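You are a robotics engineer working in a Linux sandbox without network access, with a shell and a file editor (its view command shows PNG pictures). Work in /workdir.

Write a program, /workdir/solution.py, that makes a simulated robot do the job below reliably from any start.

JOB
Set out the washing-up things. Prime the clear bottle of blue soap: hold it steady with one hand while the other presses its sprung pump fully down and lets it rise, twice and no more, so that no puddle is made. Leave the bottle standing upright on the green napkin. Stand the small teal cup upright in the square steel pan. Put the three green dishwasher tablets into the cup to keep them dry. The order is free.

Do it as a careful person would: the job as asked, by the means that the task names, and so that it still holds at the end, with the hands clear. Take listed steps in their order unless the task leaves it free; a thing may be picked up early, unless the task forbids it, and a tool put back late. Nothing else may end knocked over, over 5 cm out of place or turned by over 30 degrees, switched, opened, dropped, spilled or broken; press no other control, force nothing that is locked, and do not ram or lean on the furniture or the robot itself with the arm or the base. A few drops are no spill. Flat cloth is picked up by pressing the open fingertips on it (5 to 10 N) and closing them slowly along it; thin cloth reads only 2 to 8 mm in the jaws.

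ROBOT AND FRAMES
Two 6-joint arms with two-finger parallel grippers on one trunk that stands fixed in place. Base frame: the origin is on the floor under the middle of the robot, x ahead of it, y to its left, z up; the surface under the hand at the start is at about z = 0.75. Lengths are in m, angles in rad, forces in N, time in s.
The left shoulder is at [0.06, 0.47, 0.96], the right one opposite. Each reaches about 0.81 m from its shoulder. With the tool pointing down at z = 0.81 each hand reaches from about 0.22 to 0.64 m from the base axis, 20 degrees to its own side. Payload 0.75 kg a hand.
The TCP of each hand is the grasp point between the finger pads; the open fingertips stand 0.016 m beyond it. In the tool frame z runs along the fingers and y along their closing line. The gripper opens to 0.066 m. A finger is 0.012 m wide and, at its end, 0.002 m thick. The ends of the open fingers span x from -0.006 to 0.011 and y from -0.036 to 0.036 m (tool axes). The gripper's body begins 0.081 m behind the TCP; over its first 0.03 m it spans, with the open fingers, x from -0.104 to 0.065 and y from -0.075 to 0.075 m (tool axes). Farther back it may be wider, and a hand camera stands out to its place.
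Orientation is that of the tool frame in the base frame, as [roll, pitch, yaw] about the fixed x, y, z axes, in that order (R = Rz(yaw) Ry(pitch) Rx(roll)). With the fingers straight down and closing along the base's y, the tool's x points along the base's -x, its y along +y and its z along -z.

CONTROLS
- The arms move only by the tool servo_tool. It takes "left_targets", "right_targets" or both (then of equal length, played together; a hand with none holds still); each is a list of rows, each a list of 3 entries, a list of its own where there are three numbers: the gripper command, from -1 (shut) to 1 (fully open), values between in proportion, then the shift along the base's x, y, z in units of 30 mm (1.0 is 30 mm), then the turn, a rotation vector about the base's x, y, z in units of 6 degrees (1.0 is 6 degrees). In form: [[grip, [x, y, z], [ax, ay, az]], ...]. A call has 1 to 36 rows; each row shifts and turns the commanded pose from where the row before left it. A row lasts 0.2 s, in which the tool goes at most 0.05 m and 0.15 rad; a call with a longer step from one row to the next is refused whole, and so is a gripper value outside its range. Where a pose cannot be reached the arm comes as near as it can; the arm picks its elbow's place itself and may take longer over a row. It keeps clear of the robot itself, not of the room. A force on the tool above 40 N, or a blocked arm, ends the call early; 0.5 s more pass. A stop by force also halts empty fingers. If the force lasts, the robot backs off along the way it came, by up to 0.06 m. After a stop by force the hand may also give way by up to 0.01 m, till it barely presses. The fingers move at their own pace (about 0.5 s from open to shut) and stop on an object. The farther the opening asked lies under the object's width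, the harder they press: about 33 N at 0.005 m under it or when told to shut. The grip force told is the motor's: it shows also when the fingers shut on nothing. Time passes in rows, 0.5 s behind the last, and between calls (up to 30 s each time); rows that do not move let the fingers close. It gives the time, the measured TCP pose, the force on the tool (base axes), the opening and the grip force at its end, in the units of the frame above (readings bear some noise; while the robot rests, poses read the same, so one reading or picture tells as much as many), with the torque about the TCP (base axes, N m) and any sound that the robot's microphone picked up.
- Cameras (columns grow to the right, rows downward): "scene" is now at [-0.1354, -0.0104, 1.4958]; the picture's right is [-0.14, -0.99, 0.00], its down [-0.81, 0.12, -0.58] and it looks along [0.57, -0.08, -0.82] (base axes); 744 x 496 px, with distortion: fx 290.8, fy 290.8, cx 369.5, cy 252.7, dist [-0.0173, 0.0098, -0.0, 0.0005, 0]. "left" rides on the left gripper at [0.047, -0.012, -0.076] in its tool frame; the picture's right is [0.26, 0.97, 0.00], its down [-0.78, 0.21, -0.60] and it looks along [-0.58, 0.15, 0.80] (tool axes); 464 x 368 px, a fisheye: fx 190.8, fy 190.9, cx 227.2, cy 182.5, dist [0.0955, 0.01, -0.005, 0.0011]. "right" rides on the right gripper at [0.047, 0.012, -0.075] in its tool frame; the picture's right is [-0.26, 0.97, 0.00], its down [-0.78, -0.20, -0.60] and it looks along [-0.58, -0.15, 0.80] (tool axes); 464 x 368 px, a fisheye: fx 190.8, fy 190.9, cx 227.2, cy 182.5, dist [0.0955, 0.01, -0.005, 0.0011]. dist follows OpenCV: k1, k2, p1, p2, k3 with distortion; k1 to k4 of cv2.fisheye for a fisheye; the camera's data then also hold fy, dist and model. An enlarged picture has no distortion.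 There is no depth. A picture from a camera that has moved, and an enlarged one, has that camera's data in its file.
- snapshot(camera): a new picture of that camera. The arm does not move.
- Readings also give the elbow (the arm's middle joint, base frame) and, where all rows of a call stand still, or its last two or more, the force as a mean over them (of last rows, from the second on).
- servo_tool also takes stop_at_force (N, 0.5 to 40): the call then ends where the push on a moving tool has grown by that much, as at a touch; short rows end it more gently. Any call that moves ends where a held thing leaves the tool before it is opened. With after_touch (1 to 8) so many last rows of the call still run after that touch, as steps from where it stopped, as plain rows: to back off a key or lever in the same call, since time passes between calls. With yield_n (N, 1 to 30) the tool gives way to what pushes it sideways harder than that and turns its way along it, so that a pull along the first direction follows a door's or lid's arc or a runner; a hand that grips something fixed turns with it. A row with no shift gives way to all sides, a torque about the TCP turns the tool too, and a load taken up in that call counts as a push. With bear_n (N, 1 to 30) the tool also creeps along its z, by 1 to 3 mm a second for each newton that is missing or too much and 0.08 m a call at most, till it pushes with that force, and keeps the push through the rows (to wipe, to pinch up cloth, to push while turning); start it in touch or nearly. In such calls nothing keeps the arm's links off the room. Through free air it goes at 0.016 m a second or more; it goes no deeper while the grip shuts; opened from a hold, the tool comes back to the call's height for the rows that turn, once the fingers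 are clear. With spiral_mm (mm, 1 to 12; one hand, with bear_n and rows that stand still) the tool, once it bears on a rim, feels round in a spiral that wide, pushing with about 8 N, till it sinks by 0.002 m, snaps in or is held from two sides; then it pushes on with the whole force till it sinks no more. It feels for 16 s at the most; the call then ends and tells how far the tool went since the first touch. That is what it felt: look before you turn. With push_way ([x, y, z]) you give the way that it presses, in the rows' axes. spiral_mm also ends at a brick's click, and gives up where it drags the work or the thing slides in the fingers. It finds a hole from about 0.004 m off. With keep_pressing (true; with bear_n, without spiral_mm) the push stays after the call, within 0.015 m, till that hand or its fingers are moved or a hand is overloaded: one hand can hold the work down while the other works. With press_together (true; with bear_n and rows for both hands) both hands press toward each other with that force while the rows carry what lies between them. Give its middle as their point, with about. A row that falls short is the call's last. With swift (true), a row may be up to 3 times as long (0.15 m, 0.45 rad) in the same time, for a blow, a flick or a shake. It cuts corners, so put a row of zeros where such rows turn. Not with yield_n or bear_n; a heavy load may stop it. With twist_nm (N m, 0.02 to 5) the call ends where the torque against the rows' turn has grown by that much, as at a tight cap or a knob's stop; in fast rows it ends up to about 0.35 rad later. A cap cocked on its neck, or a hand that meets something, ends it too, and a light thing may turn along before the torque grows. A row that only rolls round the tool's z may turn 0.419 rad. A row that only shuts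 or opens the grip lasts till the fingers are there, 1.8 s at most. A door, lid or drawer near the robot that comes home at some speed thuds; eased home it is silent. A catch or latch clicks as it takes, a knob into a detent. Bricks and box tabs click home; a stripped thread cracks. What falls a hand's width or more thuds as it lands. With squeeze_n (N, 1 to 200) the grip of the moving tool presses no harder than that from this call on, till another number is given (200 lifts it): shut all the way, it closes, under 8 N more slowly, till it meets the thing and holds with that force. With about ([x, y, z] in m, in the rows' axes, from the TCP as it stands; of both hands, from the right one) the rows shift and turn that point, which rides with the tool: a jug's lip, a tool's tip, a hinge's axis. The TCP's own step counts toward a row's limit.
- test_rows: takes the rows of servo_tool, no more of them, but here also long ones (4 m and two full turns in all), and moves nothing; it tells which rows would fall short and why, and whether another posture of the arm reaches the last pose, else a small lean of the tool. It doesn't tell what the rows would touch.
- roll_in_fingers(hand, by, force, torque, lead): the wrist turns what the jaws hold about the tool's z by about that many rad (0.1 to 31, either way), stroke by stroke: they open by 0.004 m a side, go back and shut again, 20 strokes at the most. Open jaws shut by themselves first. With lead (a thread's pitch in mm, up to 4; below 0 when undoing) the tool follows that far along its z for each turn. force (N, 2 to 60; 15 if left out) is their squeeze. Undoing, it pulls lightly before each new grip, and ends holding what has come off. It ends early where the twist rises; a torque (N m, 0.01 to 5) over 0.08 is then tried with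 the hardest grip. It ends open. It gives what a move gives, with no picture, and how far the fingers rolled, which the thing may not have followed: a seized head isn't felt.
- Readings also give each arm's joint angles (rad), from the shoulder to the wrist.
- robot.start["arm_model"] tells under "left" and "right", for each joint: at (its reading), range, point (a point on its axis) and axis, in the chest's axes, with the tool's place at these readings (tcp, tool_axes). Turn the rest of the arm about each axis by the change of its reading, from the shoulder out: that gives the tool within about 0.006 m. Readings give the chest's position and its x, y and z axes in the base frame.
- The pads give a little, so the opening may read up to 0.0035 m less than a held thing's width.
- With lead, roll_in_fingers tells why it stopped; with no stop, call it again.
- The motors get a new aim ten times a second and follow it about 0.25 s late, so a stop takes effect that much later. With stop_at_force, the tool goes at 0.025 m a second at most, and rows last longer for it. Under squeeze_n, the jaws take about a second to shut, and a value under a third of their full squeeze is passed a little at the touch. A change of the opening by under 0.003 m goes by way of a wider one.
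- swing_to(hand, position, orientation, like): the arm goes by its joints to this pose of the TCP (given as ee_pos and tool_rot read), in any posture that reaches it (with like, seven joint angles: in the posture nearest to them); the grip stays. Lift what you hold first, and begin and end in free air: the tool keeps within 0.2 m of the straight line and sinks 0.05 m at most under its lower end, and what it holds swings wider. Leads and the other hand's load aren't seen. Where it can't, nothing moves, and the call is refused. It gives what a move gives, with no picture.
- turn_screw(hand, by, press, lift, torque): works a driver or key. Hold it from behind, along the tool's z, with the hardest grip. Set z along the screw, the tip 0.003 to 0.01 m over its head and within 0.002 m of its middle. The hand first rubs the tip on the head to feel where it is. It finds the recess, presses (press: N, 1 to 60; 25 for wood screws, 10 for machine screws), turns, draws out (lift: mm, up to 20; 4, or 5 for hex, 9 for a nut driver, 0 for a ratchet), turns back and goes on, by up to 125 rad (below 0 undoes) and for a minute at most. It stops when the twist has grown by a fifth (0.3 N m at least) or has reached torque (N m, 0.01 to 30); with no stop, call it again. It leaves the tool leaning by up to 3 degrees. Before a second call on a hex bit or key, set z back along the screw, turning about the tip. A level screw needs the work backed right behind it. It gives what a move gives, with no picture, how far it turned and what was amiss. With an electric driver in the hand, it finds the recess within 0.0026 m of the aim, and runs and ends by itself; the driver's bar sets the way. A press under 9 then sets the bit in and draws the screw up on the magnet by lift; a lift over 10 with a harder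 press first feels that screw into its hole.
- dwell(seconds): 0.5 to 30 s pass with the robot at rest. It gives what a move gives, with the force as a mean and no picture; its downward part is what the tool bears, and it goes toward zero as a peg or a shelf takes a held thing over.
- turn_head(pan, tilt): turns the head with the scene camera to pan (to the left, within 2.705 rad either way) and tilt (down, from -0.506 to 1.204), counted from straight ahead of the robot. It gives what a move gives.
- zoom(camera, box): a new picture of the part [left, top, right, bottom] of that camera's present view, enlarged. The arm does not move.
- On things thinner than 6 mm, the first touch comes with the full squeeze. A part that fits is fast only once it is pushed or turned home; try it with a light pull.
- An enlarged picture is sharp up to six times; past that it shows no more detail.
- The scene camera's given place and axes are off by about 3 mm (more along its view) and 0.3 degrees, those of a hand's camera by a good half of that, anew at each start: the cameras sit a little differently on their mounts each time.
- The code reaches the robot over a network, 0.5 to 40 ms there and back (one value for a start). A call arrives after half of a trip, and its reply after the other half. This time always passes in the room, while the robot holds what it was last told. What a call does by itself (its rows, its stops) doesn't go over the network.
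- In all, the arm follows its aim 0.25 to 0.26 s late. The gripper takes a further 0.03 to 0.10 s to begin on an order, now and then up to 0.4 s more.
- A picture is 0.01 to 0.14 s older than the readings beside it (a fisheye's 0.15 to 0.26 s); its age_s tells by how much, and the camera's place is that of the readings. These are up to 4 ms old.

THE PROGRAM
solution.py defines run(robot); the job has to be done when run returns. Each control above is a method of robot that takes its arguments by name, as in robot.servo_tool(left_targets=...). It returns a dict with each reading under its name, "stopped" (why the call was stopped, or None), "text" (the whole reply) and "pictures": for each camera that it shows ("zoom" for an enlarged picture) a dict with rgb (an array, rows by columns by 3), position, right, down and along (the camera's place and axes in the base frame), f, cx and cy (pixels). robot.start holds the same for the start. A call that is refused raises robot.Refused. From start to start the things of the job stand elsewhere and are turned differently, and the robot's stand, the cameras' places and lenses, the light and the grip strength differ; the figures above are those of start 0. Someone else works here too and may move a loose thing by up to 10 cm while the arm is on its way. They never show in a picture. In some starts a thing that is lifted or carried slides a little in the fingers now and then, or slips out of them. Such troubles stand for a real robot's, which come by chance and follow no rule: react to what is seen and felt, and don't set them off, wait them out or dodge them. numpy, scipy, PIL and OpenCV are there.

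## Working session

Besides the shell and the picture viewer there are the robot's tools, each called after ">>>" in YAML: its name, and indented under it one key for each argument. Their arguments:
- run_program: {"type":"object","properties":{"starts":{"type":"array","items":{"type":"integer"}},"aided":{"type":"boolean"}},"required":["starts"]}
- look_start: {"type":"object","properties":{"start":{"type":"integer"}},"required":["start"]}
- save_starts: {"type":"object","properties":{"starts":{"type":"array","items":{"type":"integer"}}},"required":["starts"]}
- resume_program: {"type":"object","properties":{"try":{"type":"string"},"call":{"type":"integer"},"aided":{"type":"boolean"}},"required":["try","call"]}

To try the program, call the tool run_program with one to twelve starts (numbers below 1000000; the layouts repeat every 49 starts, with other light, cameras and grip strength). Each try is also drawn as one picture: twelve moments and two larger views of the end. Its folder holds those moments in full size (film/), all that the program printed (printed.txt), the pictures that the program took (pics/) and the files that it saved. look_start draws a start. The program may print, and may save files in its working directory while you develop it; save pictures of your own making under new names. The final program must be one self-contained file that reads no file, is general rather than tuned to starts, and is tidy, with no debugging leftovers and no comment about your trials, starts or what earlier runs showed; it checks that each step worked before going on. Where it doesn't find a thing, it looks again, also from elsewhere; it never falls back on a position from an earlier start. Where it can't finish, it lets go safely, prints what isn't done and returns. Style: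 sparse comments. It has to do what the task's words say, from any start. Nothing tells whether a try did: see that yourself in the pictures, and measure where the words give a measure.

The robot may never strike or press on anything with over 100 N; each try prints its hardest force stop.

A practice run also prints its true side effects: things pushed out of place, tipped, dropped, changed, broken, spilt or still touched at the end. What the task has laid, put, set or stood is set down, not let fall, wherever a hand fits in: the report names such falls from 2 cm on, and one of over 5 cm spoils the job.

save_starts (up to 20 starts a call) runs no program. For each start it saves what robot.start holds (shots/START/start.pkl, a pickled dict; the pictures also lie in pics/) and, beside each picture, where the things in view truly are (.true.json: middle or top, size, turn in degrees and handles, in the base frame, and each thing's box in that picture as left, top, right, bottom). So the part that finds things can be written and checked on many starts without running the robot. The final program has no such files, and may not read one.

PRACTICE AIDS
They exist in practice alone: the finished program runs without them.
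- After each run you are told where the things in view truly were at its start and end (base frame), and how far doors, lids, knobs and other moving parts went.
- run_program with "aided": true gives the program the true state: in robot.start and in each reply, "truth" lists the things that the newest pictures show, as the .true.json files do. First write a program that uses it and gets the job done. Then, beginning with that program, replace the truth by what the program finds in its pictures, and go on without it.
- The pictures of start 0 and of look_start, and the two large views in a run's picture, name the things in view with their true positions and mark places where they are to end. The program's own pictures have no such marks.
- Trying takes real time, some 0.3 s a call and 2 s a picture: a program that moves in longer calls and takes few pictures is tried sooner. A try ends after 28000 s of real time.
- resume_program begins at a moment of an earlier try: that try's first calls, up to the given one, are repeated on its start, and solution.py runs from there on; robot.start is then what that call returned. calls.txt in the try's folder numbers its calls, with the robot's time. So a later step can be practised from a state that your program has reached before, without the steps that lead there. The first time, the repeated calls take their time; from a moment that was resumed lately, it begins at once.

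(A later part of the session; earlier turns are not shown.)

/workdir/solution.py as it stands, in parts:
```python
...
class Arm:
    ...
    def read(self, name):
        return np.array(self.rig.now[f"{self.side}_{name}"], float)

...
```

>>> run_program:
  starts: [5119,5120,5121,5122,5123,5124,5125,5126,5127,5128,5129,5130]

```text
start 5119: the program ran to its end; ended at 261 s after 243 calls; force stops 0; side effects: none; picture: runs/129_start5119/film.png
truly, at the start (base frame, m): hand soap bottle middle [0.393, -0.034, 0.828], turned 93.0 degrees; hand soap pump middle [0.397, -0.034, 0.928], slid to -0.0 (shut 0.0, open 0.013); green napkin middle [0.52, -0.26, 0.75], its own corners [[0.647, -0.091, 0.75], [0.35, -0.133, 0.75], [0.392, -0.43, 0.75], [0.689, -0.388, 0.75]], 100% lying open; brush cup middle [0.4, 0.25, 0.788], turned 180.0 degrees; cakepan top [0.55, 0.14, 0.754], turned 180.0 degrees; dishwasher tablet middle [0.37, 0.14, 0.758], turned -102.0 degrees; dishwasher tablet middle [0.292, 0.032, 0.758], turned -121.0 degrees; dishwasher tablet middle [0.409, 0.065, 0.758], turned -57.0 degrees; bunch of keys middle [0.4, -0.28, 0.754], turned -150.0 degrees; cake pan middle [0.55, 0.14, 0.772], turned 180.0 degrees
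truly, at the end (base frame, m): hand soap bottle middle [0.508, -0.261, 0.829], turned 108.0 degrees; hand soap pump middle [0.511, -0.26, 0.929], slid to -0.0 (shut 0.0, open 0.013); green napkin middle [0.519, -0.26, 0.75], its own corners [[0.647, -0.091, 0.75], [0.35, -0.133, 0.75], [0.392, -0.43, 0.75], [0.689, -0.388, 0.75]], 100% lying open; brush cup middle [0.503, 0.164, 0.792], turned 180.0 degrees; cakepan top [0.55, 0.14, 0.754], turned 180.0 degrees; dishwasher tablet middle [0.502, 0.166, 0.766], turned -40.0 degrees; dishwasher tablet middle [0.501, 0.166, 0.782], turned -40.0 degrees; dishwasher tablet middle [0.5, 0.161, 0.798], turned 143.0 degrees; bunch of keys middle [0.4, -0.28, 0.754], turned -150.0 degrees
truly, parts that move: hand soap pump slides from 0 (shut) to 13 (open) mm: -0 at the start, -0 to 13 on the way, -0 at the end
Done.

start 5120: the program ran to its end; ended at 274 s after 250 calls; force stops 0; side effects: none; picture: runs/129_start5120/film.png
truly, at the start (base frame, m): hand soap bottle middle [0.478, 0.032, 0.828], turned 87.0 degrees; hand soap pump middle [0.482, 0.032, 0.928], slid to -0.0 (shut 0.0, open 0.013); green napkin middle [0.57, -0.21, 0.75], its own corners [[0.697, -0.041, 0.75], [0.4, -0.083, 0.75], [0.442, -0.38, 0.75], [0.739, -0.338, 0.75]], 100% lying open; brush cup middle [0.45, 0.3, 0.788], turned 180.0 degrees; cakepan top [0.6, 0.19, 0.754], turned 180.0 degrees; dishwasher tablet middle [0.335, 0.196, 0.758], turned 83.0 degrees; dishwasher tablet middle [0.297, 0.024, 0.758], turned 116.0 degrees; dishwasher tablet middle [0.35, 0.095, 0.758], turned -42.0 degrees; bunch of keys middle [0.45, -0.23, 0.754], turned -150.0 degrees
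truly, at the end (base frame, m): hand soap bottle middle [0.571, -0.218, 0.829], turned -9.0 degrees; hand soap pump middle [0.57, -0.222, 0.929], slid to -0.0 (shut 0.0, open 0.013); green napkin middle [0.57, -0.21, 0.75], its own corners [[0.697, -0.041, 0.75], [0.4, -0.083, 0.75], [0.442, -0.38, 0.75], [0.739, -0.338, 0.75]], 100% lying open; brush cup middle [0.556, 0.21, 0.792], turned -179.0 degrees; cakepan top [0.6, 0.19, 0.754], turned 180.0 degrees; dishwasher tablet middle [0.555, 0.21, 0.766], turned 156.0 degrees; dishwasher tablet middle [0.559, 0.211, 0.782], turned 165.0 degrees; dishwasher tablet middle [0.559, 0.211, 0.798], turned 148.0 degrees; bunch of keys middle [0.45, -0.23, 0.754], turned -150.0 degrees
truly, parts that move: hand soap pump slides from 0 (shut) to 13 (open) mm: -0 at the start, -0 to 13 on the way, -0 at the end
Looking again: the tablet is not where it was.
Done.

start 5121: the program ran to its end; ended at 289 s after 273 calls; force stops 0; side effects: none; picture: runs/129_start5121/film.png
truly, at the start (base frame, m): hand soap bottle middle [0.431, 0.033, 0.828], turned -92.0 degrees; hand soap pump middle [0.427, 0.033, 0.928], slid to -0.0 (shut 0.0, open 0.013); green napkin middle [0.52, -0.21, 0.75], its own corners [[0.647, -0.041, 0.75], [0.35, -0.083, 0.75], [0.392, -0.38, 0.75], [0.689, -0.338, 0.75]], 100% lying open; brush cup middle [0.4, 0.3, 0.788], turned 180.0 degrees; cakepan top [0.55, 0.19, 0.754], turned 180.0 degrees; dishwasher tablet middle [0.33, 0.093, 0.758], turned -27.0 degrees; dishwasher tablet middle [0.26, 0.143, 0.758], turned -127.0 degrees; dishwasher tablet middle [0.345, 0.166, 0.758], turned 82.0 degrees; bunch of keys middle [0.4, -0.23, 0.754], turned -150.0 degrees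; cake pan middle [0.55, 0.19, 0.772], turned 180.0 degrees
truly, at the end (base frame, m): hand soap bottle middle [0.51, -0.199, 0.829], turned 13.0 degrees; hand soap pump middle [0.511, -0.203, 0.929], slid to -0.0 (shut 0.0, open 0.013); green napkin middle [0.519, -0.21, 0.75], its own corners [[0.647, -0.041, 0.75], [0.35, -0.083, 0.75], [0.392, -0.379, 0.75], [0.688, -0.338, 0.75]], 100% lying open; brush cup middle [0.531, 0.193, 0.792], turned 172.0 degrees; cakepan top [0.55, 0.19, 0.754], turned 180.0 degrees; dishwasher tablet middle [0.53, 0.194, 0.766], turned -28.0 degrees; dishwasher tablet middle [0.527, 0.195, 0.798], turned -35.0 degrees; dishwasher tablet middle [0.528, 0.194, 0.782], turned 141.0 degrees; bunch of keys middle [0.4, -0.23, 0.754], turned -150.0 degrees
truly, parts that move: hand soap pump slides from 0 (shut) to 13 (open) mm: -0 at the start, -0 to 13 on the way, -0 at the end
Done.

start 5122: the program ran to its end; ended at 309 s after 274 calls; force stops 0; side effects: none; picture: runs/129_start5122/film.png
truly, at the start (base frame, m): hand soap bottle middle [0.385, -0.003, 0.828], turned 60.0 degrees; hand soap pump middle [0.388, -0.005, 0.928], slid to -0.0 (shut 0.0, open 0.013); green napkin middle [0.57, -0.26, 0.75], its own corners [[0.697, -0.091, 0.75], [0.4, -0.133, 0.75], [0.442, -0.43, 0.75], [0.739, -0.388, 0.75]], 100% lying open; brush cup middle [0.45, 0.25, 0.788], turned 180.0 degrees; cakepan top [0.6, 0.14, 0.754], turned 180.0 degrees; dishwasher tablet middle [0.464, 0.133, 0.758], turned 122.0 degrees; dishwasher tablet middle [0.415, 0.086, 0.758], turned -87.0 degrees; dishwasher tablet middle [0.544, 0.007, 0.758], turned -87.0 degrees; bunch of keys middle [0.45, -0.28, 0.754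], turned -150.0 degrees
truly, at the end (base frame, m): hand soap bottle middle [0.573, -0.261, 0.829], turned -29.0 degrees; hand soap pump middle [0.571, -0.264, 0.929], slid to -0.0 (shut 0.0, open 0.013); green napkin middle [0.569, -0.26, 0.75], its own corners [[0.697, -0.091, 0.75], [0.4, -0.133, 0.75], [0.442, -0.429, 0.75], [0.739, -0.388, 0.75]], 100% lying open; brush cup middle [0.565, 0.16, 0.792], turned -134.0 degrees; cakepan top [0.6, 0.14, 0.754], turned 180.0 degrees; dishwasher tablet middle [0.563, 0.159, 0.782], turned 9.0 degrees; dishwasher tablet middle [0.563, 0.16, 0.766], turned 19.0 degrees; dishwasher tablet middle [0.567, 0.163, 0.798], turned 33.0 degrees; bunch of keys middle [0.45, -0.28, 0.754], turned -150.0 degrees
truly, parts that move: hand soap pump slides from 0 (shut) to 13 (open) mm: -0 at the start, -0 to 13 on the way, -0 at the end
Done.

start 5123: the program ran to its end; ended at 309 s after 281 calls; force stops 0; side effects: none; picture: runs/129_start5123/film.png
truly, at the start (base frame, m): hand soap bottle middle [0.527, 0.064, 0.828], turned 173.0 degrees; hand soap pump middle [0.528, 0.068, 0.928], slid to -0.0 (shut 0.0, open 0.013); green napkin middle [0.52, -0.16, 0.75], its own corners [[0.647, 0.009, 0.75], [0.35, -0.033, 0.75], [0.392, -0.329, 0.75], [0.689, -0.288, 0.75]], 100% lying open; brush cup middle [0.4, 0.35, 0.788], turned 180.0 degrees; cakepan top [0.55, 0.24, 0.754], turned -180.0 degrees; dishwasher tablet middle [0.415, 0.232, 0.758], turned -28.0 degrees; dishwasher tablet middle [0.267, 0.114, 0.758], turned 49.0 degrees; dishwasher tablet middle [0.346, 0.109, 0.758], turned -130.0 degrees
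truly, at the end (base frame, m): hand soap bottle middle [0.529, -0.16, 0.829], turned 89.0 degrees; hand soap pump middle [0.533, -0.16, 0.929], slid to -0.0 (shut 0.0, open 0.013); green napkin middle [0.52, -0.16, 0.75], its own corners [[0.647, 0.009, 0.75], [0.35, -0.033, 0.75], [0.392, -0.329, 0.75], [0.689, -0.288, 0.75]], 100% lying open; brush cup middle [0.549, 0.25, 0.792], turned -172.0 degrees; cakepan top [0.55, 0.24, 0.754], turned 180.0 degrees; dishwasher tablet middle [0.546, 0.249, 0.798], turned -13.0 degrees; dishwasher tablet middle [0.548, 0.249, 0.766], turned 167.0 degrees; dishwasher tablet middle [0.549, 0.251, 0.782], turned -7.0 degrees; bunch of keys middle [0.4, -0.18, 0.754], turned -150.0 degrees
truly, parts that move: hand soap pump slides from 0 (shut) to 13 (open) mm: -0 at the start, -0 to 13 on the way, -0 at the end
Done.

start 5124: the program ran to its end; ended at 279 s after 265 calls; force stops 0; side effects: none; picture: runs/129_start5124/film.png
truly, at the start (base frame, m): hand soap bottle middle [0.484, 0.02, 0.828], turned 165.0 degrees; hand soap pump middle [0.485, 0.024, 0.928], slid to -0.0 (shut 0.0, open 0.013); green napkin middle [0.57, -0.21, 0.75], its own corners [[0.697, -0.041, 0.75], [0.4, -0.083, 0.75], [0.442, -0.38, 0.75], [0.739, -0.338, 0.75]], 100% lying open; brush cup middle [0.45, 0.3, 0.788], turned 180.0 degrees; cakepan top [0.6, 0.19, 0.754], turned 180.0 degrees; dishwasher tablet middle [0.394, 0.18, 0.758], turned -166.0 degrees; dishwasher tablet middle [0.299, 0.062, 0.758], turned 90.0 degrees; dishwasher tablet middle [0.401, 0.049, 0.758], turned 56.0 degrees; bunch of keys middle [0.45, -0.23, 0.754], turned -150.0 degrees
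truly, at the end (base frame, m): hand soap bottle middle [0.573, -0.209, 0.829], turned 91.0 degrees; hand soap pump middle [0.577, -0.209, 0.929], slid to -0.0 (shut 0.0, open 0.013); green napkin middle [0.57, -0.211, 0.75], its own corners [[0.698, -0.042, 0.75], [0.402, -0.085, 0.75], [0.442, -0.379, 0.75], [0.739, -0.339, 0.75]], 100% lying open; brush cup middle [0.558, 0.22, 0.792], turned -170.0 degrees; cakepan top [0.6, 0.19, 0.754], turned 180.0 degrees; dishwasher tablet middle [0.556, 0.22, 0.766], turned 166.0 degrees; dishwasher tablet middle [0.556, 0.22, 0.782], turned -9.0 degrees; dishwasher tablet middle [0.561, 0.22, 0.798], turned -10.0 degrees; bunch of keys middle [0.45, -0.23, 0.754], turned -151.0 degrees
truly, parts that move: hand soap pump slides from 0 (shut) to 13 (open) mm: -0 at the start, -0 to 13 on the way, -0 at the end
Looking again: the tablet is not where it was.
Done.

start 5125: the program ran to its end; ended at 290 s after 273 calls; force stops 0; side effects: none; picture: runs/129_start5125/film.png
truly, at the start (base frame, m): hand soap bottle middle [0.428, -0.035, 0.828], turned -47.0 degrees; hand soap pump middle [0.425, -0.038, 0.928], slid to -0.0 (shut 0.0, open 0.013); green napkin middle [0.52, -0.26, 0.75], its own corners [[0.647, -0.091, 0.75], [0.35, -0.133, 0.75], [0.392, -0.429, 0.75], [0.689, -0.388, 0.75]], 100% lying open; brush cup middle [0.4, 0.25, 0.788], turned 180.0 degrees; cakepan top [0.55, 0.14, 0.754], turned -180.0 degrees; dishwasher tablet middle [0.281, 0.107, 0.758], turned -91.0 degrees; dishwasher tablet middle [0.298, -0.024, 0.758], turned -160.0 degrees; dishwasher tablet middle [0.402, 0.055, 0.758], turned 61.0 degrees; cake pan middle [0.55, 0.14, 0.772], turned -180.0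 degrees; bunch of keys middle [0.4, -0.28, 0.754], turned -150.0 degrees
truly, at the end (base frame, m): hand soap bottle middle [0.53, -0.267, 0.829], turned 10.0 degrees; hand soap pump middle [0.53, -0.271, 0.929], slid to -0.0 (shut 0.0, open 0.013); green napkin middle [0.52, -0.26, 0.75], its own corners [[0.647, -0.091, 0.75], [0.351, -0.133, 0.75], [0.392, -0.429, 0.75], [0.689, -0.388, 0.75]], 100% lying open; brush cup middle [0.504, 0.162, 0.792], turned 172.0 degrees; cakepan top [0.55, 0.14, 0.754], turned -180.0 degrees; dishwasher tablet middle [0.502, 0.165, 0.766], turned -46.0 degrees; dishwasher tablet middle [0.502, 0.163, 0.782], turned -47.0 degrees; dishwasher tablet middle [0.507, 0.159, 0.798], turned 138.0 degrees; bunch of keys middle [0.4, -0.28, 0.754], turned -150.0 degrees
truly, parts that move: hand soap pump slides from 0 (shut) to 13 (open) mm: -0 at the start, -0 to 13 on the way, -0 at the end
Done.

start 5126: the program ran to its end; ended at 342 s after 307 calls; force stops 0; side effects: none; picture: runs/129_start5126/film.png
truly, at the start (base frame, m): hand soap bottle middle [0.574, 0.014, 0.828], turned -120.0 degrees; hand soap pump middle [0.571, 0.016, 0.928], slid to -0.0 (shut 0.0, open 0.013); green napkin middle [0.57, -0.21, 0.75], its own corners [[0.697, -0.041, 0.75], [0.4, -0.083, 0.75], [0.442, -0.379, 0.75], [0.739, -0.338, 0.75]], 100% lying open; brush cup middle [0.45, 0.3, 0.788], turned 180.0 degrees; cakepan top [0.6, 0.19, 0.754], turned -180.0 degrees; dishwasher tablet middle [0.362, 0.18, 0.758], turned 125.0 degrees; dishwasher tablet middle [0.27, 0.126, 0.758], turned 85.0 degrees; dishwasher tablet middle [0.406, 0.073, 0.758], turned -119.0 degrees; cake pan middle [0.6, 0.19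, 0.772], turned -180.0 degrees
truly, at the end (base frame, m): hand soap bottle middle [0.568, -0.215, 0.829], turned -11.0 degrees; hand soap pump middle [0.567, -0.219, 0.929], slid to -0.0 (shut 0.0, open 0.013); green napkin middle [0.57, -0.21, 0.75], its own corners [[0.697, -0.041, 0.75], [0.401, -0.085, 0.75], [0.442, -0.379, 0.75], [0.739, -0.338, 0.75]], 100% lying open; brush cup middle [0.554, 0.208, 0.792], turned -177.0 degrees; cakepan top [0.6, 0.19, 0.754], turned 180.0 degrees; dishwasher tablet middle [0.559, 0.21, 0.798], turned -175.0 degrees; dishwasher tablet middle [0.553, 0.207, 0.766], turned 156.0 degrees; dishwasher tablet middle [0.552, 0.21, 0.782], turned 150.0 degrees; bunch of keys middle [0.45, -0.23, 0.754], turned -150.0 degrees
truly, parts that move: hand soap pump slides from 0 (shut) to 13 (open) mm: -0 at the start, -0 to 13 on the way, -0 at the end
Looking again: the tablet is not where it was.
Done.

start 5127: the program ran to its end; ended at 248 s after 242 calls; force stops 0; side effects: none; picture: runs/129_start5127/film.png
truly, at the start (base frame, m): hand soap bottle middle [0.469, -0.045, 0.828], turned -98.0 degrees; hand soap pump middle [0.465, -0.045, 0.928], slid to -0.0 (shut 0.0, open 0.013); green napkin middle [0.57, -0.26, 0.75], its own corners [[0.697, -0.091, 0.75], [0.4, -0.133, 0.75], [0.442, -0.43, 0.75], [0.739, -0.388, 0.75]], 100% lying open; brush cup middle [0.45, 0.25, 0.788], turned 180.0 degrees; cakepan top [0.6, 0.14, 0.754], turned 180.0 degrees; dishwasher tablet middle [0.409, 0.135, 0.758], turned -169.0 degrees; dishwasher tablet middle [0.321, 0.049, 0.758], turned 51.0 degrees; dishwasher tablet middle [0.339, 0.102, 0.758], turned -18.0 degrees; bunch of keys middle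 [0.45, -0.28, 0.754], turned -150.0 degrees
truly, at the end (base frame, m): hand soap bottle middle [0.57, -0.258, 0.829], turned -9.0 degrees; hand soap pump middle [0.569, -0.262, 0.929], slid to -0.0 (shut 0.0, open 0.013); green napkin middle [0.569, -0.26, 0.75], its own corners [[0.697, -0.091, 0.75], [0.4, -0.133, 0.75], [0.442, -0.43, 0.75], [0.739, -0.388, 0.75]], 100% lying open; brush cup middle [0.569, 0.154, 0.792], turned -137.0 degrees; cakepan top [0.6, 0.14, 0.754], turned 180.0 degrees; dishwasher tablet middle [0.57, 0.156, 0.766], turned -157.0 degrees; dishwasher tablet middle [0.57, 0.157, 0.782], turned -155.0 degrees; dishwasher tablet middle [0.572, 0.156, 0.798], turned 17.0 degrees; bunch of keys middle [0.45, -0.28, 0.754], turned -150.0 degrees
truly, parts that move: hand soap pump slides from 0 (shut) to 13 (open) mm: -0 at the start, -0 to 13 on the way, -0 at the end
Done.

start 5128: the program ran to its end; ended at 334 s after 291 calls; force stops 0; side effects: none; picture: runs/129_start5128/film.png
truly, at the start (base frame, m): hand soap bottle middle [0.553, 0.022, 0.828], turned -65.0 degrees; hand soap pump middle [0.549, 0.02, 0.928], slid to -0.0 (shut 0.0, open 0.013); green napkin middle [0.52, -0.21, 0.75], its own corners [[0.647, -0.041, 0.75], [0.35, -0.083, 0.75], [0.392, -0.38, 0.75], [0.689, -0.338, 0.75]], 100% lying open; brush cup middle [0.4, 0.3, 0.788], turned 180.0 degrees; cakepan top [0.55, 0.19, 0.754], turned 180.0 degrees; dishwasher tablet middle [0.365, 0.179, 0.758], turned -96.0 degrees; dishwasher tablet middle [0.256, 0.115, 0.758], turned -26.0 degrees; dishwasher tablet middle [0.365, 0.058, 0.758], turned -86.0 degrees; bunch of keys middle [0.4, -0.23, 0.754], turned -150.0 degrees
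truly, at the end (base frame, m): hand soap bottle middle [0.512, -0.213, 0.829], turned 11.0 degrees; hand soap pump middle [0.512, -0.217, 0.929], slid to -0.0 (shut 0.0, open 0.013); green napkin middle [0.52, -0.21, 0.75], its own corners [[0.647, -0.041, 0.75], [0.352, -0.083, 0.75], [0.392, -0.379, 0.75], [0.689, -0.338, 0.75]], 100% lying open; brush cup middle [0.533, 0.197, 0.792], turned 170.0 degrees; cakepan top [0.55, 0.19, 0.754], turned 180.0 degrees; dishwasher tablet middle [0.532, 0.193, 0.782], turned -49.0 degrees; dishwasher tablet middle [0.531, 0.194, 0.766], turned -38.0 degrees; dishwasher tablet middle [0.537, 0.195, 0.798], turned -40.0 degrees; bunch of keys middle [0.4, -0.23, 0.754], turned -150.0 degrees
truly, parts that move: hand soap pump slides from 0 (shut) to 13 (open) mm: -0 at the start, -0 to 13 on the way, -0 at the end
Done.

start 5129: the program ran to its end; ended at 284 s after 263 calls; force stops 0; side effects: none; picture: runs/129_start5129/film.png
truly, at the start (base frame, m): hand soap bottle middle [0.541, -0.036, 0.828], turned 12.0 degrees; hand soap pump middle [0.542, -0.04, 0.928], slid to -0.0 (shut 0.0, open 0.013); green napkin middle [0.62, -0.26, 0.75], its own corners [[0.747, -0.091, 0.75], [0.45, -0.133, 0.75], [0.492, -0.43, 0.75], [0.789, -0.388, 0.75]], 100% lying open; brush cup middle [0.5, 0.25, 0.788], turned 180.0 degrees; cakepan top [0.65, 0.14, 0.754], turned 180.0 degrees; dishwasher tablet middle [0.389, 0.075, 0.758], turned 105.0 degrees; dishwasher tablet middle [0.317, 0.034, 0.758], turned 152.0 degrees; dishwasher tablet middle [0.446, 0.008, 0.758], turned -177.0 degrees
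truly, at the end (base frame, m): hand soap bottle middle [0.622, -0.268, 0.829], turned -51.0 degrees; hand soap pump middle [0.619, -0.27, 0.929], slid to -0.0 (shut 0.0, open 0.013); green napkin middle [0.62, -0.26, 0.75], its own corners [[0.747, -0.091, 0.75], [0.451, -0.136, 0.75], [0.491, -0.429, 0.75], [0.789, -0.388, 0.75]], 100% lying open; brush cup middle [0.612, 0.177, 0.792], turned -175.0 degrees; cakepan top [0.65, 0.14, 0.754], turned 180.0 degrees; dishwasher tablet middle [0.61, 0.174, 0.782], turned -18.0 degrees; dishwasher tablet middle [0.611, 0.174, 0.766], turned 160.0 degrees; dishwasher tablet middle [0.61, 0.172, 0.798], turned 166.0 degrees; bunch of keys middle [0.5, -0.28, 0.754], turned -150.0 degrees
truly, parts that move: hand soap pump slides from 0 (shut) to 13 (open) mm: -0 at the start, -0 to 13 on the way, -0 at the end
Looking again: the tablet is not where it was.
Done.

start 5130: the program ran to its end; ended at 277 s after 266 calls; force stops 0; side effects: none; picture: runs/129_start5130/film.png
truly, at the start (base frame, m): hand soap bottle middle [0.449, -0.016, 0.828], turned 92.0 degrees; hand soap pump middle [0.453, -0.016, 0.928], slid to -0.0 (shut 0.0, open 0.013); green napkin middle [0.57, -0.26, 0.75], its own corners [[0.697, -0.091, 0.75], [0.4, -0.133, 0.75], [0.442, -0.43, 0.75], [0.739, -0.388, 0.75]], 100% lying open; brush cup middle [0.45, 0.25, 0.788], turned 180.0 degrees; cakepan top [0.6, 0.14, 0.754], turned 180.0 degrees; dishwasher tablet middle [0.395, 0.062, 0.758], turned 132.0 degrees; dishwasher tablet middle [0.326, 0.102, 0.758], turned 129.0 degrees; dishwasher tablet middle [0.363, -0.006, 0.758], turned -116.0 degrees; bunch of keys middle [0.45, -0.28, 0.754], turned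 -150.0 degrees
truly, at the end (base frame, m): hand soap bottle middle [0.571, -0.249, 0.829], turned 90.0 degrees; hand soap pump middle [0.575, -0.249, 0.929], slid to -0.0 (shut 0.0, open 0.013); green napkin middle [0.57, -0.26, 0.75], its own corners [[0.697, -0.091, 0.75], [0.406, -0.134, 0.75], [0.442, -0.429, 0.75], [0.739, -0.388, 0.75]], 100% lying open; brush cup middle [0.568, 0.159, 0.792], turned -127.0 degrees; cakepan top [0.6, 0.14, 0.754], turned 180.0 degrees; dishwasher tablet middle [0.566, 0.161, 0.782], turned -147.0 degrees; dishwasher tablet middle [0.566, 0.16, 0.766], turned -142.0 degrees; dishwasher tablet middle [0.564, 0.16, 0.798], turned -150.0 degrees; bunch of keys middle [0.45, -0.28, 0.754], turned -150.0 degrees
truly, parts that move: hand soap pump slides from 0 (shut) to 13 (open) mm: -0 at the start, -0 to 13 on the way, -0 at the end
Looking again: the tablet is not where it was.
Done.
```

```bash
cd /workdir && cmp solution.py dev/final_128.py && echo same && wc -l solution.py && python3 -c "import ast;ast.parse(open('solution.py').read())" && grep -n "open(\|truth\|pickle\|imwrite\|\.save(" solution.py | head
```

```text
same
1595 solution.py
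```

>>> run_program:
  starts: [5131,5132,5133,5134,5135,5136,5137,5138,5139,5140,5141,5142]

```text
start 5131: the program ran to its end; ended at 297 s after 286 calls; force stops 0; side effects: none; picture: runs/130_start5131/film.png
truly, at the start (base frame, m): hand soap bottle middle [0.367, -0.011, 0.828], turned 163.0 degrees; hand soap pump middle [0.368, -0.007, 0.928], slid to -0.0 (shut 0.0, open 0.013); green napkin middle [0.57, -0.26, 0.75], its own corners [[0.697, -0.091, 0.75], [0.4, -0.133, 0.75], [0.442, -0.43, 0.75], [0.739, -0.388, 0.75]], 100% lying open; brush cup middle [0.45, 0.25, 0.788], turned 180.0 degrees; cakepan top [0.6, 0.14, 0.754], turned 180.0 degrees; dishwasher tablet middle [0.425, 0.135, 0.758], turned 60.0 degrees; dishwasher tablet middle [0.275, 0.058, 0.758], turned 5.0 degrees; dishwasher tablet middle [0.448, 0.063, 0.758], turned 102.0 degrees
truly, at the end (base frame, m): hand soap bottle middle [0.564, -0.265, 0.829], turned 107.0 degrees; hand soap pump middle [0.568, -0.264, 0.929], slid to -0.0 (shut 0.0, open 0.013); green napkin middle [0.57, -0.261, 0.75], its own corners [[0.698, -0.092, 0.75], [0.406, -0.133, 0.75], [0.441, -0.43, 0.75], [0.738, -0.39, 0.75]], 100% lying open; brush cup middle [0.559, 0.168, 0.792], turned -178.0 degrees; cakepan top [0.6, 0.14, 0.754], turned 180.0 degrees; dishwasher tablet middle [0.556, 0.169, 0.782], turned 172.0 degrees; dishwasher tablet middle [0.559, 0.17, 0.766], turned -13.0 degrees; dishwasher tablet middle [0.559, 0.165, 0.798], turned 162.0 degrees; bunch of keys middle [0.45, -0.28, 0.754], turned -150.0 degrees
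truly, parts that move: hand soap pump slides from 0 (shut) to 13 (open) mm: -0 at the start, -0 to 13 on the way, -0 at the end
Looking again: the tablet is not where it was.
Done.

start 5132: the program ran to its end; ended at 312 s after 305 calls; force stops 0; side effects: none; picture: runs/130_start5132/film.png
truly, at the start (base frame, m): hand soap bottle middle [0.378, 0.039, 0.828], turned -168.0 degrees; hand soap pump middle [0.377, 0.043, 0.928], slid to -0.0 (shut 0.0, open 0.013); green napkin middle [0.52, -0.21, 0.75], its own corners [[0.647, -0.041, 0.75], [0.35, -0.083, 0.75], [0.392, -0.38, 0.75], [0.689, -0.338, 0.75]], 100% lying open; brush cup middle [0.4, 0.3, 0.788], turned 180.0 degrees; cakepan top [0.55, 0.19, 0.754], turned 180.0 degrees; dishwasher tablet middle [0.311, 0.127, 0.758], turned -151.0 degrees; dishwasher tablet middle [0.366, 0.165, 0.758], turned 178.0 degrees; dishwasher tablet middle [0.417, 0.176, 0.758], turned -101.0 degrees; cake pan middle [0.55, 0.19, 0.772], turned 180.0 degrees; bunch of keys middle [0.4, -0.23, 0.754], turned -150.0 degrees
truly, at the end (base frame, m): hand soap bottle middle [0.52, -0.214, 0.829], turned 90.0 degrees; hand soap pump middle [0.524, -0.214, 0.929], slid to -0.0 (shut 0.0, open 0.013); green napkin middle [0.52, -0.21, 0.75], its own corners [[0.647, -0.041, 0.75], [0.353, -0.084, 0.75], [0.392, -0.379, 0.75], [0.689, -0.338, 0.75]], 100% lying open; brush cup middle [0.534, 0.198, 0.792], turned 177.0 degrees; cakepan top [0.55, 0.19, 0.754], turned 180.0 degrees; dishwasher tablet middle [0.532, 0.197, 0.782], turned 162.0 degrees; dishwasher tablet middle [0.534, 0.198, 0.766], turned 144.0 degrees; dishwasher tablet middle [0.535, 0.198, 0.798], turned 159.0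 degrees; bunch of keys middle [0.4, -0.23, 0.754], turned -150.0 degrees
truly, parts that move: hand soap pump slides from 0 (shut) to 13 (open) mm: -0 at the start, -0 to 13 on the way, -0 at the end
Looking again: the tablet is not where it was.
Done.

start 5133: the program ran to its end; ended at 468 s after 421 calls; force stops 0; side effects: none; picture: runs/130_start5133/film.png
truly, at the start (base frame, m): hand soap bottle middle [0.586, -0.04, 0.828], turned -105.0 degrees; hand soap pump middle [0.582, -0.039, 0.928], slid to -0.0 (shut 0.0, open 0.013); green napkin middle [0.62, -0.26, 0.75], its own corners [[0.747, -0.091, 0.75], [0.45, -0.133, 0.75], [0.492, -0.43, 0.75], [0.789, -0.388, 0.75]], 100% lying open; brush cup middle [0.5, 0.25, 0.788], turned 180.0 degrees; cakepan top [0.65, 0.14, 0.754], turned 180.0 degrees; dishwasher tablet middle [0.464, 0.058, 0.758], turned -135.0 degrees; dishwasher tablet middle [0.325, 0.028, 0.758], turned -3.0 degrees; dishwasher tablet middle [0.424, -0.003, 0.758], turned -160.0 degrees
truly, at the end (base frame, m): hand soap bottle middle [0.621, -0.262, 0.829], turned -29.0 degrees; hand soap pump middle [0.619, -0.266, 0.929], slid to -0.0 (shut 0.0, open 0.013); green napkin middle [0.619, -0.26, 0.75], its own corners [[0.747, -0.091, 0.75], [0.45, -0.133, 0.75], [0.492, -0.43, 0.75], [0.789, -0.388, 0.75]], 100% lying open; brush cup middle [0.606, 0.164, 0.792], turned -160.0 degrees; cakepan top [0.65, 0.14, 0.754], turned 180.0 degrees; dishwasher tablet middle [0.608, 0.166, 0.782], turned 39.0 degrees; dishwasher tablet middle [0.607, 0.167, 0.766], turned -16.0 degrees; dishwasher tablet middle [0.607, 0.166, 0.798], turned 23.0 degrees; bunch of keys middle [0.5, -0.28, 0.754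], turned -150.0 degrees
truly, parts that move: hand soap pump slides from 0 (shut) to 13 (open) mm: -0 at the start, -0 to 13 on the way, -0 at the end
Looking again: the bottle is not held.
Looking again: the bottle is not held.
Looking again: the bottle is not held.
Done.

start 5134: the program ran to its end; ended at 253 s after 243 calls; force stops 0; side effects: none; picture: runs/130_start5134/film.png
truly, at the start (base frame, m): hand soap bottle middle [0.551, 0.023, 0.828], turned 35.0 degrees; hand soap pump middle [0.553, 0.019, 0.928], slid to -0.0 (shut 0.0, open 0.013); green napkin middle [0.57, -0.21, 0.75], its own corners [[0.697, -0.041, 0.75], [0.4, -0.083, 0.75], [0.442, -0.38, 0.75], [0.739, -0.338, 0.75]], 100% lying open; brush cup middle [0.45, 0.3, 0.788], turned 180.0 degrees; cakepan top [0.6, 0.19, 0.754], turned 180.0 degrees; dishwasher tablet middle [0.357, 0.098, 0.758], turned 164.0 degrees; dishwasher tablet middle [0.265, 0.073, 0.758], turned -167.0 degrees; dishwasher tablet middle [0.397, 0.032, 0.758], turned -40.0 degrees; bunch of keys middle [0.45, -0.23, 0.754], turned -150.0 degrees; cake pan middle [0.6, 0.19, 0.772], turned 180.0 degrees
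truly, at the end (base frame, m): hand soap bottle middle [0.581, -0.212, 0.829], turned -10.0 degrees; hand soap pump middle [0.58, -0.216, 0.929], slid to -0.0 (shut 0.0, open 0.013); green napkin middle [0.57, -0.21, 0.75], its own corners [[0.697, -0.041, 0.75], [0.4, -0.083, 0.75], [0.442, -0.379, 0.75], [0.739, -0.338, 0.75]], 100% lying open; brush cup middle [0.557, 0.212, 0.792], turned 176.0 degrees; cakepan top [0.6, 0.19, 0.754], turned 180.0 degrees; dishwasher tablet middle [0.558, 0.213, 0.766], turned 162.0 degrees; dishwasher tablet middle [0.556, 0.213, 0.782], turned 163.0 degrees; dishwasher tablet middle [0.555, 0.211, 0.798], turned -25.0 degrees; bunch of keys middle [0.451, -0.231, 0.754], turned -150.0 degrees
truly, parts that move: hand soap pump slides from 0 (shut) to 13 (open) mm: -0 at the start, -0 to 13 on the way, -0 at the end
Done.

start 5135: the program ran to its end; ended at 274 s after 262 calls; force stops 0; side effects: none; picture: runs/130_start5135/film.png
truly, at the start (base frame, m): hand soap bottle middle [0.473, -0.025, 0.828], turned -12.0 degrees; hand soap pump middle [0.472, -0.029, 0.928], slid to -0.0 (shut 0.0, open 0.013); green napkin middle [0.52, -0.26, 0.75], its own corners [[0.647, -0.091, 0.75], [0.35, -0.133, 0.75], [0.392, -0.43, 0.75], [0.689, -0.388, 0.75]], 100% lying open; brush cup middle [0.4, 0.25, 0.788], turned 180.0 degrees; cakepan top [0.55, 0.14, 0.754], turned 180.0 degrees; dishwasher tablet middle [0.406, 0.097, 0.758], turned -46.0 degrees; dishwasher tablet middle [0.324, 0.105, 0.758], turned -164.0 degrees; dishwasher tablet middle [0.367, -0.019, 0.758], turned -141.0 degrees; bunch of keys middle [0.4, -0.28, 0.754], turned -150.0 degrees
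truly, at the end (base frame, m): hand soap bottle middle [0.522, -0.269, 0.829], turned 10.0 degrees; hand soap pump middle [0.523, -0.273, 0.929], slid to -0.0 (shut 0.0, open 0.013); green napkin middle [0.52, -0.26, 0.75], its own corners [[0.647, -0.091, 0.75], [0.352, -0.134, 0.75], [0.392, -0.43, 0.75], [0.689, -0.388, 0.75]], 100% lying open; brush cup middle [0.512, 0.172, 0.792], turned 180.0 degrees; cakepan top [0.55, 0.14, 0.754], turned 180.0 degrees; dishwasher tablet middle [0.514, 0.172, 0.782], turned -52.0 degrees; dishwasher tablet middle [0.513, 0.171, 0.766], turned -42.0 degrees; dishwasher tablet middle [0.514, 0.169, 0.798], turned 139.0 degrees; bunch of keys middle [0.4, -0.28, 0.754], turned -150.0 degrees
truly, parts that move: hand soap pump slides from 0 (shut) to 13 (open) mm: -0 at the start, -0 to 13 on the way, -0 at the end
Looking again: the tablet is not where it was.
Done.

start 5136: the program ran to its end; ended at 246 s after 246 calls; force stops 0; side effects: none; picture: runs/130_start5136/film.png
truly, at the start (base frame, m): hand soap bottle middle [0.453, -0.034, 0.828], turned 117.0 degrees; hand soap pump middle [0.457, -0.032, 0.928], slid to -0.0 (shut 0.0, open 0.013); green napkin middle [0.57, -0.26, 0.75], its own corners [[0.697, -0.091, 0.75], [0.4, -0.133, 0.75], [0.442, -0.43, 0.75], [0.739, -0.388, 0.75]], 100% lying open; brush cup middle [0.45, 0.25, 0.788], turned 180.0 degrees; cakepan top [0.6, 0.14, 0.754], turned 180.0 degrees; dishwasher tablet middle [0.418, 0.144, 0.758], turned 151.0 degrees; dishwasher tablet middle [0.285, 0.156, 0.758], turned -119.0 degrees; dishwasher tablet middle [0.346, 0.109, 0.758], turned 15.0 degrees; bunch of keys middle [0.45, -0.28, 0.754], turned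 -150.0 degrees
truly, at the end (base frame, m): hand soap bottle middle [0.574, -0.266, 0.829], turned 90.0 degrees; hand soap pump middle [0.578, -0.266, 0.929], slid to -0.0 (shut 0.0, open 0.013); green napkin middle [0.569, -0.26, 0.75], its own corners [[0.697, -0.091, 0.75], [0.4, -0.133, 0.75], [0.442, -0.429, 0.75], [0.739, -0.388, 0.75]], 100% lying open; brush cup middle [0.57, 0.157, 0.792], turned -137.0 degrees; cakepan top [0.6, 0.14, 0.754], turned 180.0 degrees; dishwasher tablet middle [0.568, 0.157, 0.766], turned -164.0 degrees; dishwasher tablet middle [0.571, 0.162, 0.798], turned 12.0 degrees; dishwasher tablet middle [0.567, 0.157, 0.782], turned 4.0 degrees; bunch of keys middle [0.45, -0.28, 0.754], turned -150.0 degrees
truly, parts that move: hand soap pump slides from 0 (shut) to 13 (open) mm: -0 at the start, -0 to 13 on the way, -0 at the end
Done.

start 5137: the program ran to its end; ended at 268 s after 267 calls; force stops 0; side effects: none; picture: runs/130_start5137/film.png
truly, at the start (base frame, m): hand soap bottle middle [0.484, -0.029, 0.828], turned 30.0 degrees; hand soap pump middle [0.486, -0.033, 0.928], slid to -0.0 (shut 0.0, open 0.013); green napkin middle [0.52, -0.26, 0.75], its own corners [[0.647, -0.091, 0.75], [0.35, -0.133, 0.75], [0.392, -0.43, 0.75], [0.689, -0.388, 0.75]], 100% lying open; brush cup middle [0.4, 0.25, 0.788], turned 180.0 degrees; cakepan top [0.55, 0.14, 0.754], turned 180.0 degrees; dishwasher tablet middle [0.33, 0.112, 0.758], turned 125.0 degrees; dishwasher tablet middle [0.371, -0.064, 0.758], turned -51.0 degrees; dishwasher tablet middle [0.296, 0.042, 0.758], turned -30.0 degrees; bunch of keys middle [0.4, -0.28, 0.754], turned -150.0 degrees; cake pan middle [0.55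, 0.14, 0.772], turned 180.0 degrees
truly, at the end (base frame, m): hand soap bottle middle [0.527, -0.262, 0.829], turned 10.0 degrees; hand soap pump middle [0.528, -0.266, 0.929], slid to -0.0 (shut 0.0, open 0.013); green napkin middle [0.519, -0.26, 0.75], its own corners [[0.647, -0.091, 0.75], [0.35, -0.133, 0.75], [0.392, -0.429, 0.75], [0.689, -0.388, 0.75]], 100% lying open; brush cup middle [0.52, 0.162, 0.792], turned -179.0 degrees; cakepan top [0.55, 0.14, 0.754], turned 180.0 degrees; dishwasher tablet middle [0.518, 0.164, 0.766], turned 137.0 degrees; dishwasher tablet middle [0.525, 0.161, 0.798], turned -30.0 degrees; dishwasher tablet middle [0.517, 0.164, 0.782], turned -42.0 degrees; bunch of keys middle [0.4, -0.28, 0.754], turned -150.0 degrees
truly, parts that move: hand soap pump slides from 0 (shut) to 13 (open) mm: -0 at the start, -0 to 13 on the way, -0 at the end
Looking again: the cup is not in the fingers.
Done.

start 5138: the program ran to its end; ended at 249 s after 247 calls; force stops 0; side effects: none; picture: runs/130_start5138/film.png
truly, at the start (base frame, m): hand soap bottle middle [0.437, 0.005, 0.828], turned -100.0 degrees; hand soap pump middle [0.433, 0.006, 0.928], slid to -0.0 (shut 0.0, open 0.013); green napkin middle [0.57, -0.26, 0.75], its own corners [[0.697, -0.091, 0.75], [0.4, -0.133, 0.75], [0.442, -0.429, 0.75], [0.739, -0.388, 0.75]], 100% lying open; brush cup middle [0.45, 0.25, 0.788], turned 180.0 degrees; cakepan top [0.6, 0.14, 0.754], turned -180.0 degrees; dishwasher tablet middle [0.424, 0.146, 0.758], turned 2.0 degrees; dishwasher tablet middle [0.418, 0.094, 0.758], turned 110.0 degrees; dishwasher tablet middle [0.343, 0.045, 0.758], turned 48.0 degrees; bunch of keys middle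 [0.45, -0.28, 0.754], turned -150.0 degrees
truly, at the end (base frame, m): hand soap bottle middle [0.575, -0.262, 0.829], turned -30.0 degrees; hand soap pump middle [0.573, -0.266, 0.929], slid to -0.0 (shut 0.0, open 0.013); green napkin middle [0.57, -0.26, 0.75], its own corners [[0.697, -0.091, 0.75], [0.409, -0.133, 0.75], [0.442, -0.429, 0.75], [0.739, -0.388, 0.75]], 100% lying open; brush cup middle [0.556, 0.165, 0.792], turned -175.0 degrees; cakepan top [0.6, 0.14, 0.754], turned -180.0 degrees; dishwasher tablet middle [0.561, 0.165, 0.798], turned -27.0 degrees; dishwasher tablet middle [0.556, 0.169, 0.782], turned 152.0 degrees; dishwasher tablet middle [0.555, 0.163, 0.766], turned 157.0 degrees; bunch of keys middle [0.45, -0.28, 0.754], turned -150.0 degrees
truly, parts that move: hand soap pump slides from 0 (shut) to 13 (open) mm: -0 at the start, -0 to 13 on the way, -0 at the end
Done.

start 5139: the program ran to its end; ended at 295 s after 287 calls; force stops 0; side effects: none; picture: runs/130_start5139/film.png
truly, at the start (base frame, m): hand soap bottle middle [0.55, -0.05, 0.828], turned 180.0 degrees; hand soap pump middle [0.55, -0.046, 0.928], slid to -0.0 (shut 0.0, open 0.013); green napkin middle [0.62, -0.26, 0.75], its own corners [[0.747, -0.091, 0.75], [0.45, -0.133, 0.75], [0.492, -0.43, 0.75], [0.789, -0.388, 0.75]], 100% lying open; brush cup middle [0.5, 0.25, 0.788], turned 180.0 degrees; cakepan top [0.65, 0.14, 0.754], turned 180.0 degrees; dishwasher tablet middle [0.492, 0.027, 0.758], turned 26.0 degrees; dishwasher tablet middle [0.372, -0.032, 0.758], turned -96.0 degrees; dishwasher tablet middle [0.398, 0.034, 0.758], turned 6.0 degrees; bunch of keys middle [0.5, -0.28, 0.754], turned -150.0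 degrees
truly, at the end (base frame, m): hand soap bottle middle [0.609, -0.255, 0.829], turned 110.0 degrees; hand soap pump middle [0.613, -0.253, 0.929], slid to -0.0 (shut 0.0, open 0.013); green napkin middle [0.62, -0.261, 0.75], its own corners [[0.747, -0.091, 0.75], [0.451, -0.135, 0.75], [0.492, -0.43, 0.75], [0.789, -0.388, 0.75]], 100% lying open; brush cup middle [0.603, 0.163, 0.792], turned -167.0 degrees; cakepan top [0.65, 0.14, 0.754], turned 180.0 degrees; dishwasher tablet middle [0.602, 0.166, 0.798], turned 158.0 degrees; dishwasher tablet middle [0.605, 0.165, 0.782], turned -31.0 degrees; dishwasher tablet middle [0.603, 0.163, 0.766], turned -166.0 degrees; bunch of keys middle [0.5, -0.28, 0.754], turned -150.0 degrees
truly, parts that move: hand soap pump slides from 0 (shut) to 13 (open) mm: -0 at the start, -0 to 13 on the way, -0 at the end
Done.

start 5140: the program ran to its end; ended at 323 s after 296 calls; force stops 0; side effects: none; picture: runs/130_start5140/film.png
truly, at the start (base frame, m): hand soap bottle middle [0.556, -0.024, 0.828], turned -179.0 degrees; hand soap pump middle [0.556, -0.02, 0.928], slid to -0.0 (shut 0.0, open 0.013); green napkin middle [0.57, -0.26, 0.75], its own corners [[0.697, -0.091, 0.75], [0.4, -0.133, 0.75], [0.442, -0.429, 0.75], [0.739, -0.388, 0.75]], 100% lying open; brush cup middle [0.45, 0.25, 0.788], turned 180.0 degrees; cakepan top [0.6, 0.14, 0.754], turned -180.0 degrees; dishwasher tablet middle [0.359, 0.052, 0.758], turned 71.0 degrees; dishwasher tablet middle [0.416, 0.033, 0.758], turned -144.0 degrees; dishwasher tablet middle [0.439, -0.053, 0.758], turned 167.0 degrees; bunch of keys middle [0.45, -0.28, 0.754], turned -150.0 degrees
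truly, at the end (base frame, m): hand soap bottle middle [0.571, -0.265, 0.829], turned 89.0 degrees; hand soap pump middle [0.575, -0.265, 0.929], slid to -0.0 (shut 0.0, open 0.013); green napkin middle [0.57, -0.26, 0.75], its own corners [[0.697, -0.091, 0.75], [0.4, -0.133, 0.75], [0.442, -0.429, 0.75], [0.739, -0.388, 0.75]], 100% lying open; brush cup middle [0.571, 0.16, 0.792], turned 135.0 degrees; cakepan top [0.6, 0.14, 0.754], turned -180.0 degrees; dishwasher tablet middle [0.569, 0.158, 0.766], turned 109.0 degrees; dishwasher tablet middle [0.566, 0.158, 0.782], turned -75.0 degrees; dishwasher tablet middle [0.567, 0.16, 0.798], turned 86.0 degrees; bunch of keys middle [0.45, -0.28, 0.754], turned -150.0 degrees
truly, parts that move: hand soap pump slides from 0 (shut) to 13 (open) mm: -0 at the start, -0 to 13 on the way, -0 at the end
Looking again: the cup is not in the fingers.
Done.

start 5141: the program ran to its end; ended at 258 s after 243 calls; force stops 0; side effects: none; picture: runs/130_start5141/film.png
truly, at the start (base frame, m): hand soap bottle middle [0.45, -0.05, 0.828], turned 180.0 degrees; hand soap pump middle [0.45, -0.046, 0.928], slid to -0.0 (shut 0.0, open 0.013); green napkin middle [0.52, -0.26, 0.75], its own corners [[0.647, -0.091, 0.75], [0.35, -0.133, 0.75], [0.392, -0.429, 0.75], [0.689, -0.388, 0.75]], 100% lying open; brush cup middle [0.4, 0.25, 0.788], turned 180.0 degrees; cakepan top [0.55, 0.14, 0.754], turned -180.0 degrees; dishwasher tablet middle [0.362, 0.126, 0.758], turned -161.0 degrees; dishwasher tablet middle [0.263, 0.096, 0.758], turned -166.0 degrees; dishwasher tablet middle [0.392, 0.023, 0.758], turned 119.0 degrees; bunch of keys middle [0.4, -0.28, 0.754], turned -150.0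 degrees
truly, at the end (base frame, m): hand soap bottle middle [0.517, -0.266, 0.829], turned 89.0 degrees; hand soap pump middle [0.521, -0.266, 0.929], slid to -0.0 (shut 0.0, open 0.013); green napkin middle [0.52, -0.26, 0.75], its own corners [[0.647, -0.091, 0.75], [0.35, -0.133, 0.75], [0.392, -0.429, 0.75], [0.689, -0.388, 0.75]], 100% lying open; brush cup middle [0.509, 0.168, 0.792], turned 176.0 degrees; cakepan top [0.55, 0.14, 0.754], turned 180.0 degrees; dishwasher tablet middle [0.507, 0.167, 0.782], turned 140.0 degrees; dishwasher tablet middle [0.509, 0.171, 0.766], turned 141.0 degrees; dishwasher tablet middle [0.507, 0.172, 0.798], turned 138.0 degrees; bunch of keys middle [0.4, -0.28, 0.754], turned -150.0 degrees
truly, parts that move: hand soap pump slides from 0 (shut) to 13 (open) mm: -0 at the start, -0 to 13 on the way, -0 at the end
Done.

start 5142: the program ran to its end; ended at 282 s after 255 calls; force stops 0; side effects: none; picture: runs/130_start5142/film.png
truly, at the start (base frame, m): hand soap bottle middle [0.356, -0.038, 0.828], turned -17.0 degrees; hand soap pump middle [0.355, -0.042, 0.928], slid to -0.0 (shut 0.0, open 0.013); green napkin middle [0.57, -0.26, 0.75], its own corners [[0.697, -0.091, 0.75], [0.4, -0.133, 0.75], [0.442, -0.429, 0.75], [0.739, -0.388, 0.75]], 100% lying open; brush cup middle [0.45, 0.25, 0.788], turned 180.0 degrees; cakepan top [0.6, 0.14, 0.754], turned -180.0 degrees; dishwasher tablet middle [0.312, 0.189, 0.758], turned 139.0 degrees; dishwasher tablet middle [0.461, 0.033, 0.758], turned -40.0 degrees; dishwasher tablet middle [0.482, -0.058, 0.758], turned 99.0 degrees; bunch of keys middle [0.45, -0.28, 0.754], turned -150.0 degrees
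truly, at the end (base frame, m): hand soap bottle middle [0.578, -0.259, 0.829], turned -30.0 degrees; hand soap pump middle [0.576, -0.262, 0.929], slid to -0.0 (shut 0.0, open 0.013); green napkin middle [0.57, -0.26, 0.75], its own corners [[0.697, -0.091, 0.75], [0.4, -0.133, 0.75], [0.442, -0.429, 0.75], [0.739, -0.388, 0.75]], 100% lying open; brush cup middle [0.567, 0.15, 0.792], turned -141.0 degrees; cakepan top [0.6, 0.14, 0.754], turned 180.0 degrees; dishwasher tablet middle [0.567, 0.152, 0.766], turned -152.0 degrees; dishwasher tablet middle [0.565, 0.152, 0.798], turned -159.0 degrees; bunch of keys middle [0.45, -0.28, 0.754], turned -150.0 degrees
truly, parts that move: hand soap pump slides from 0 (shut) to 13 (open) mm: -0 at the start, -0 to 13 on the way, -0 at the end
Done.
```

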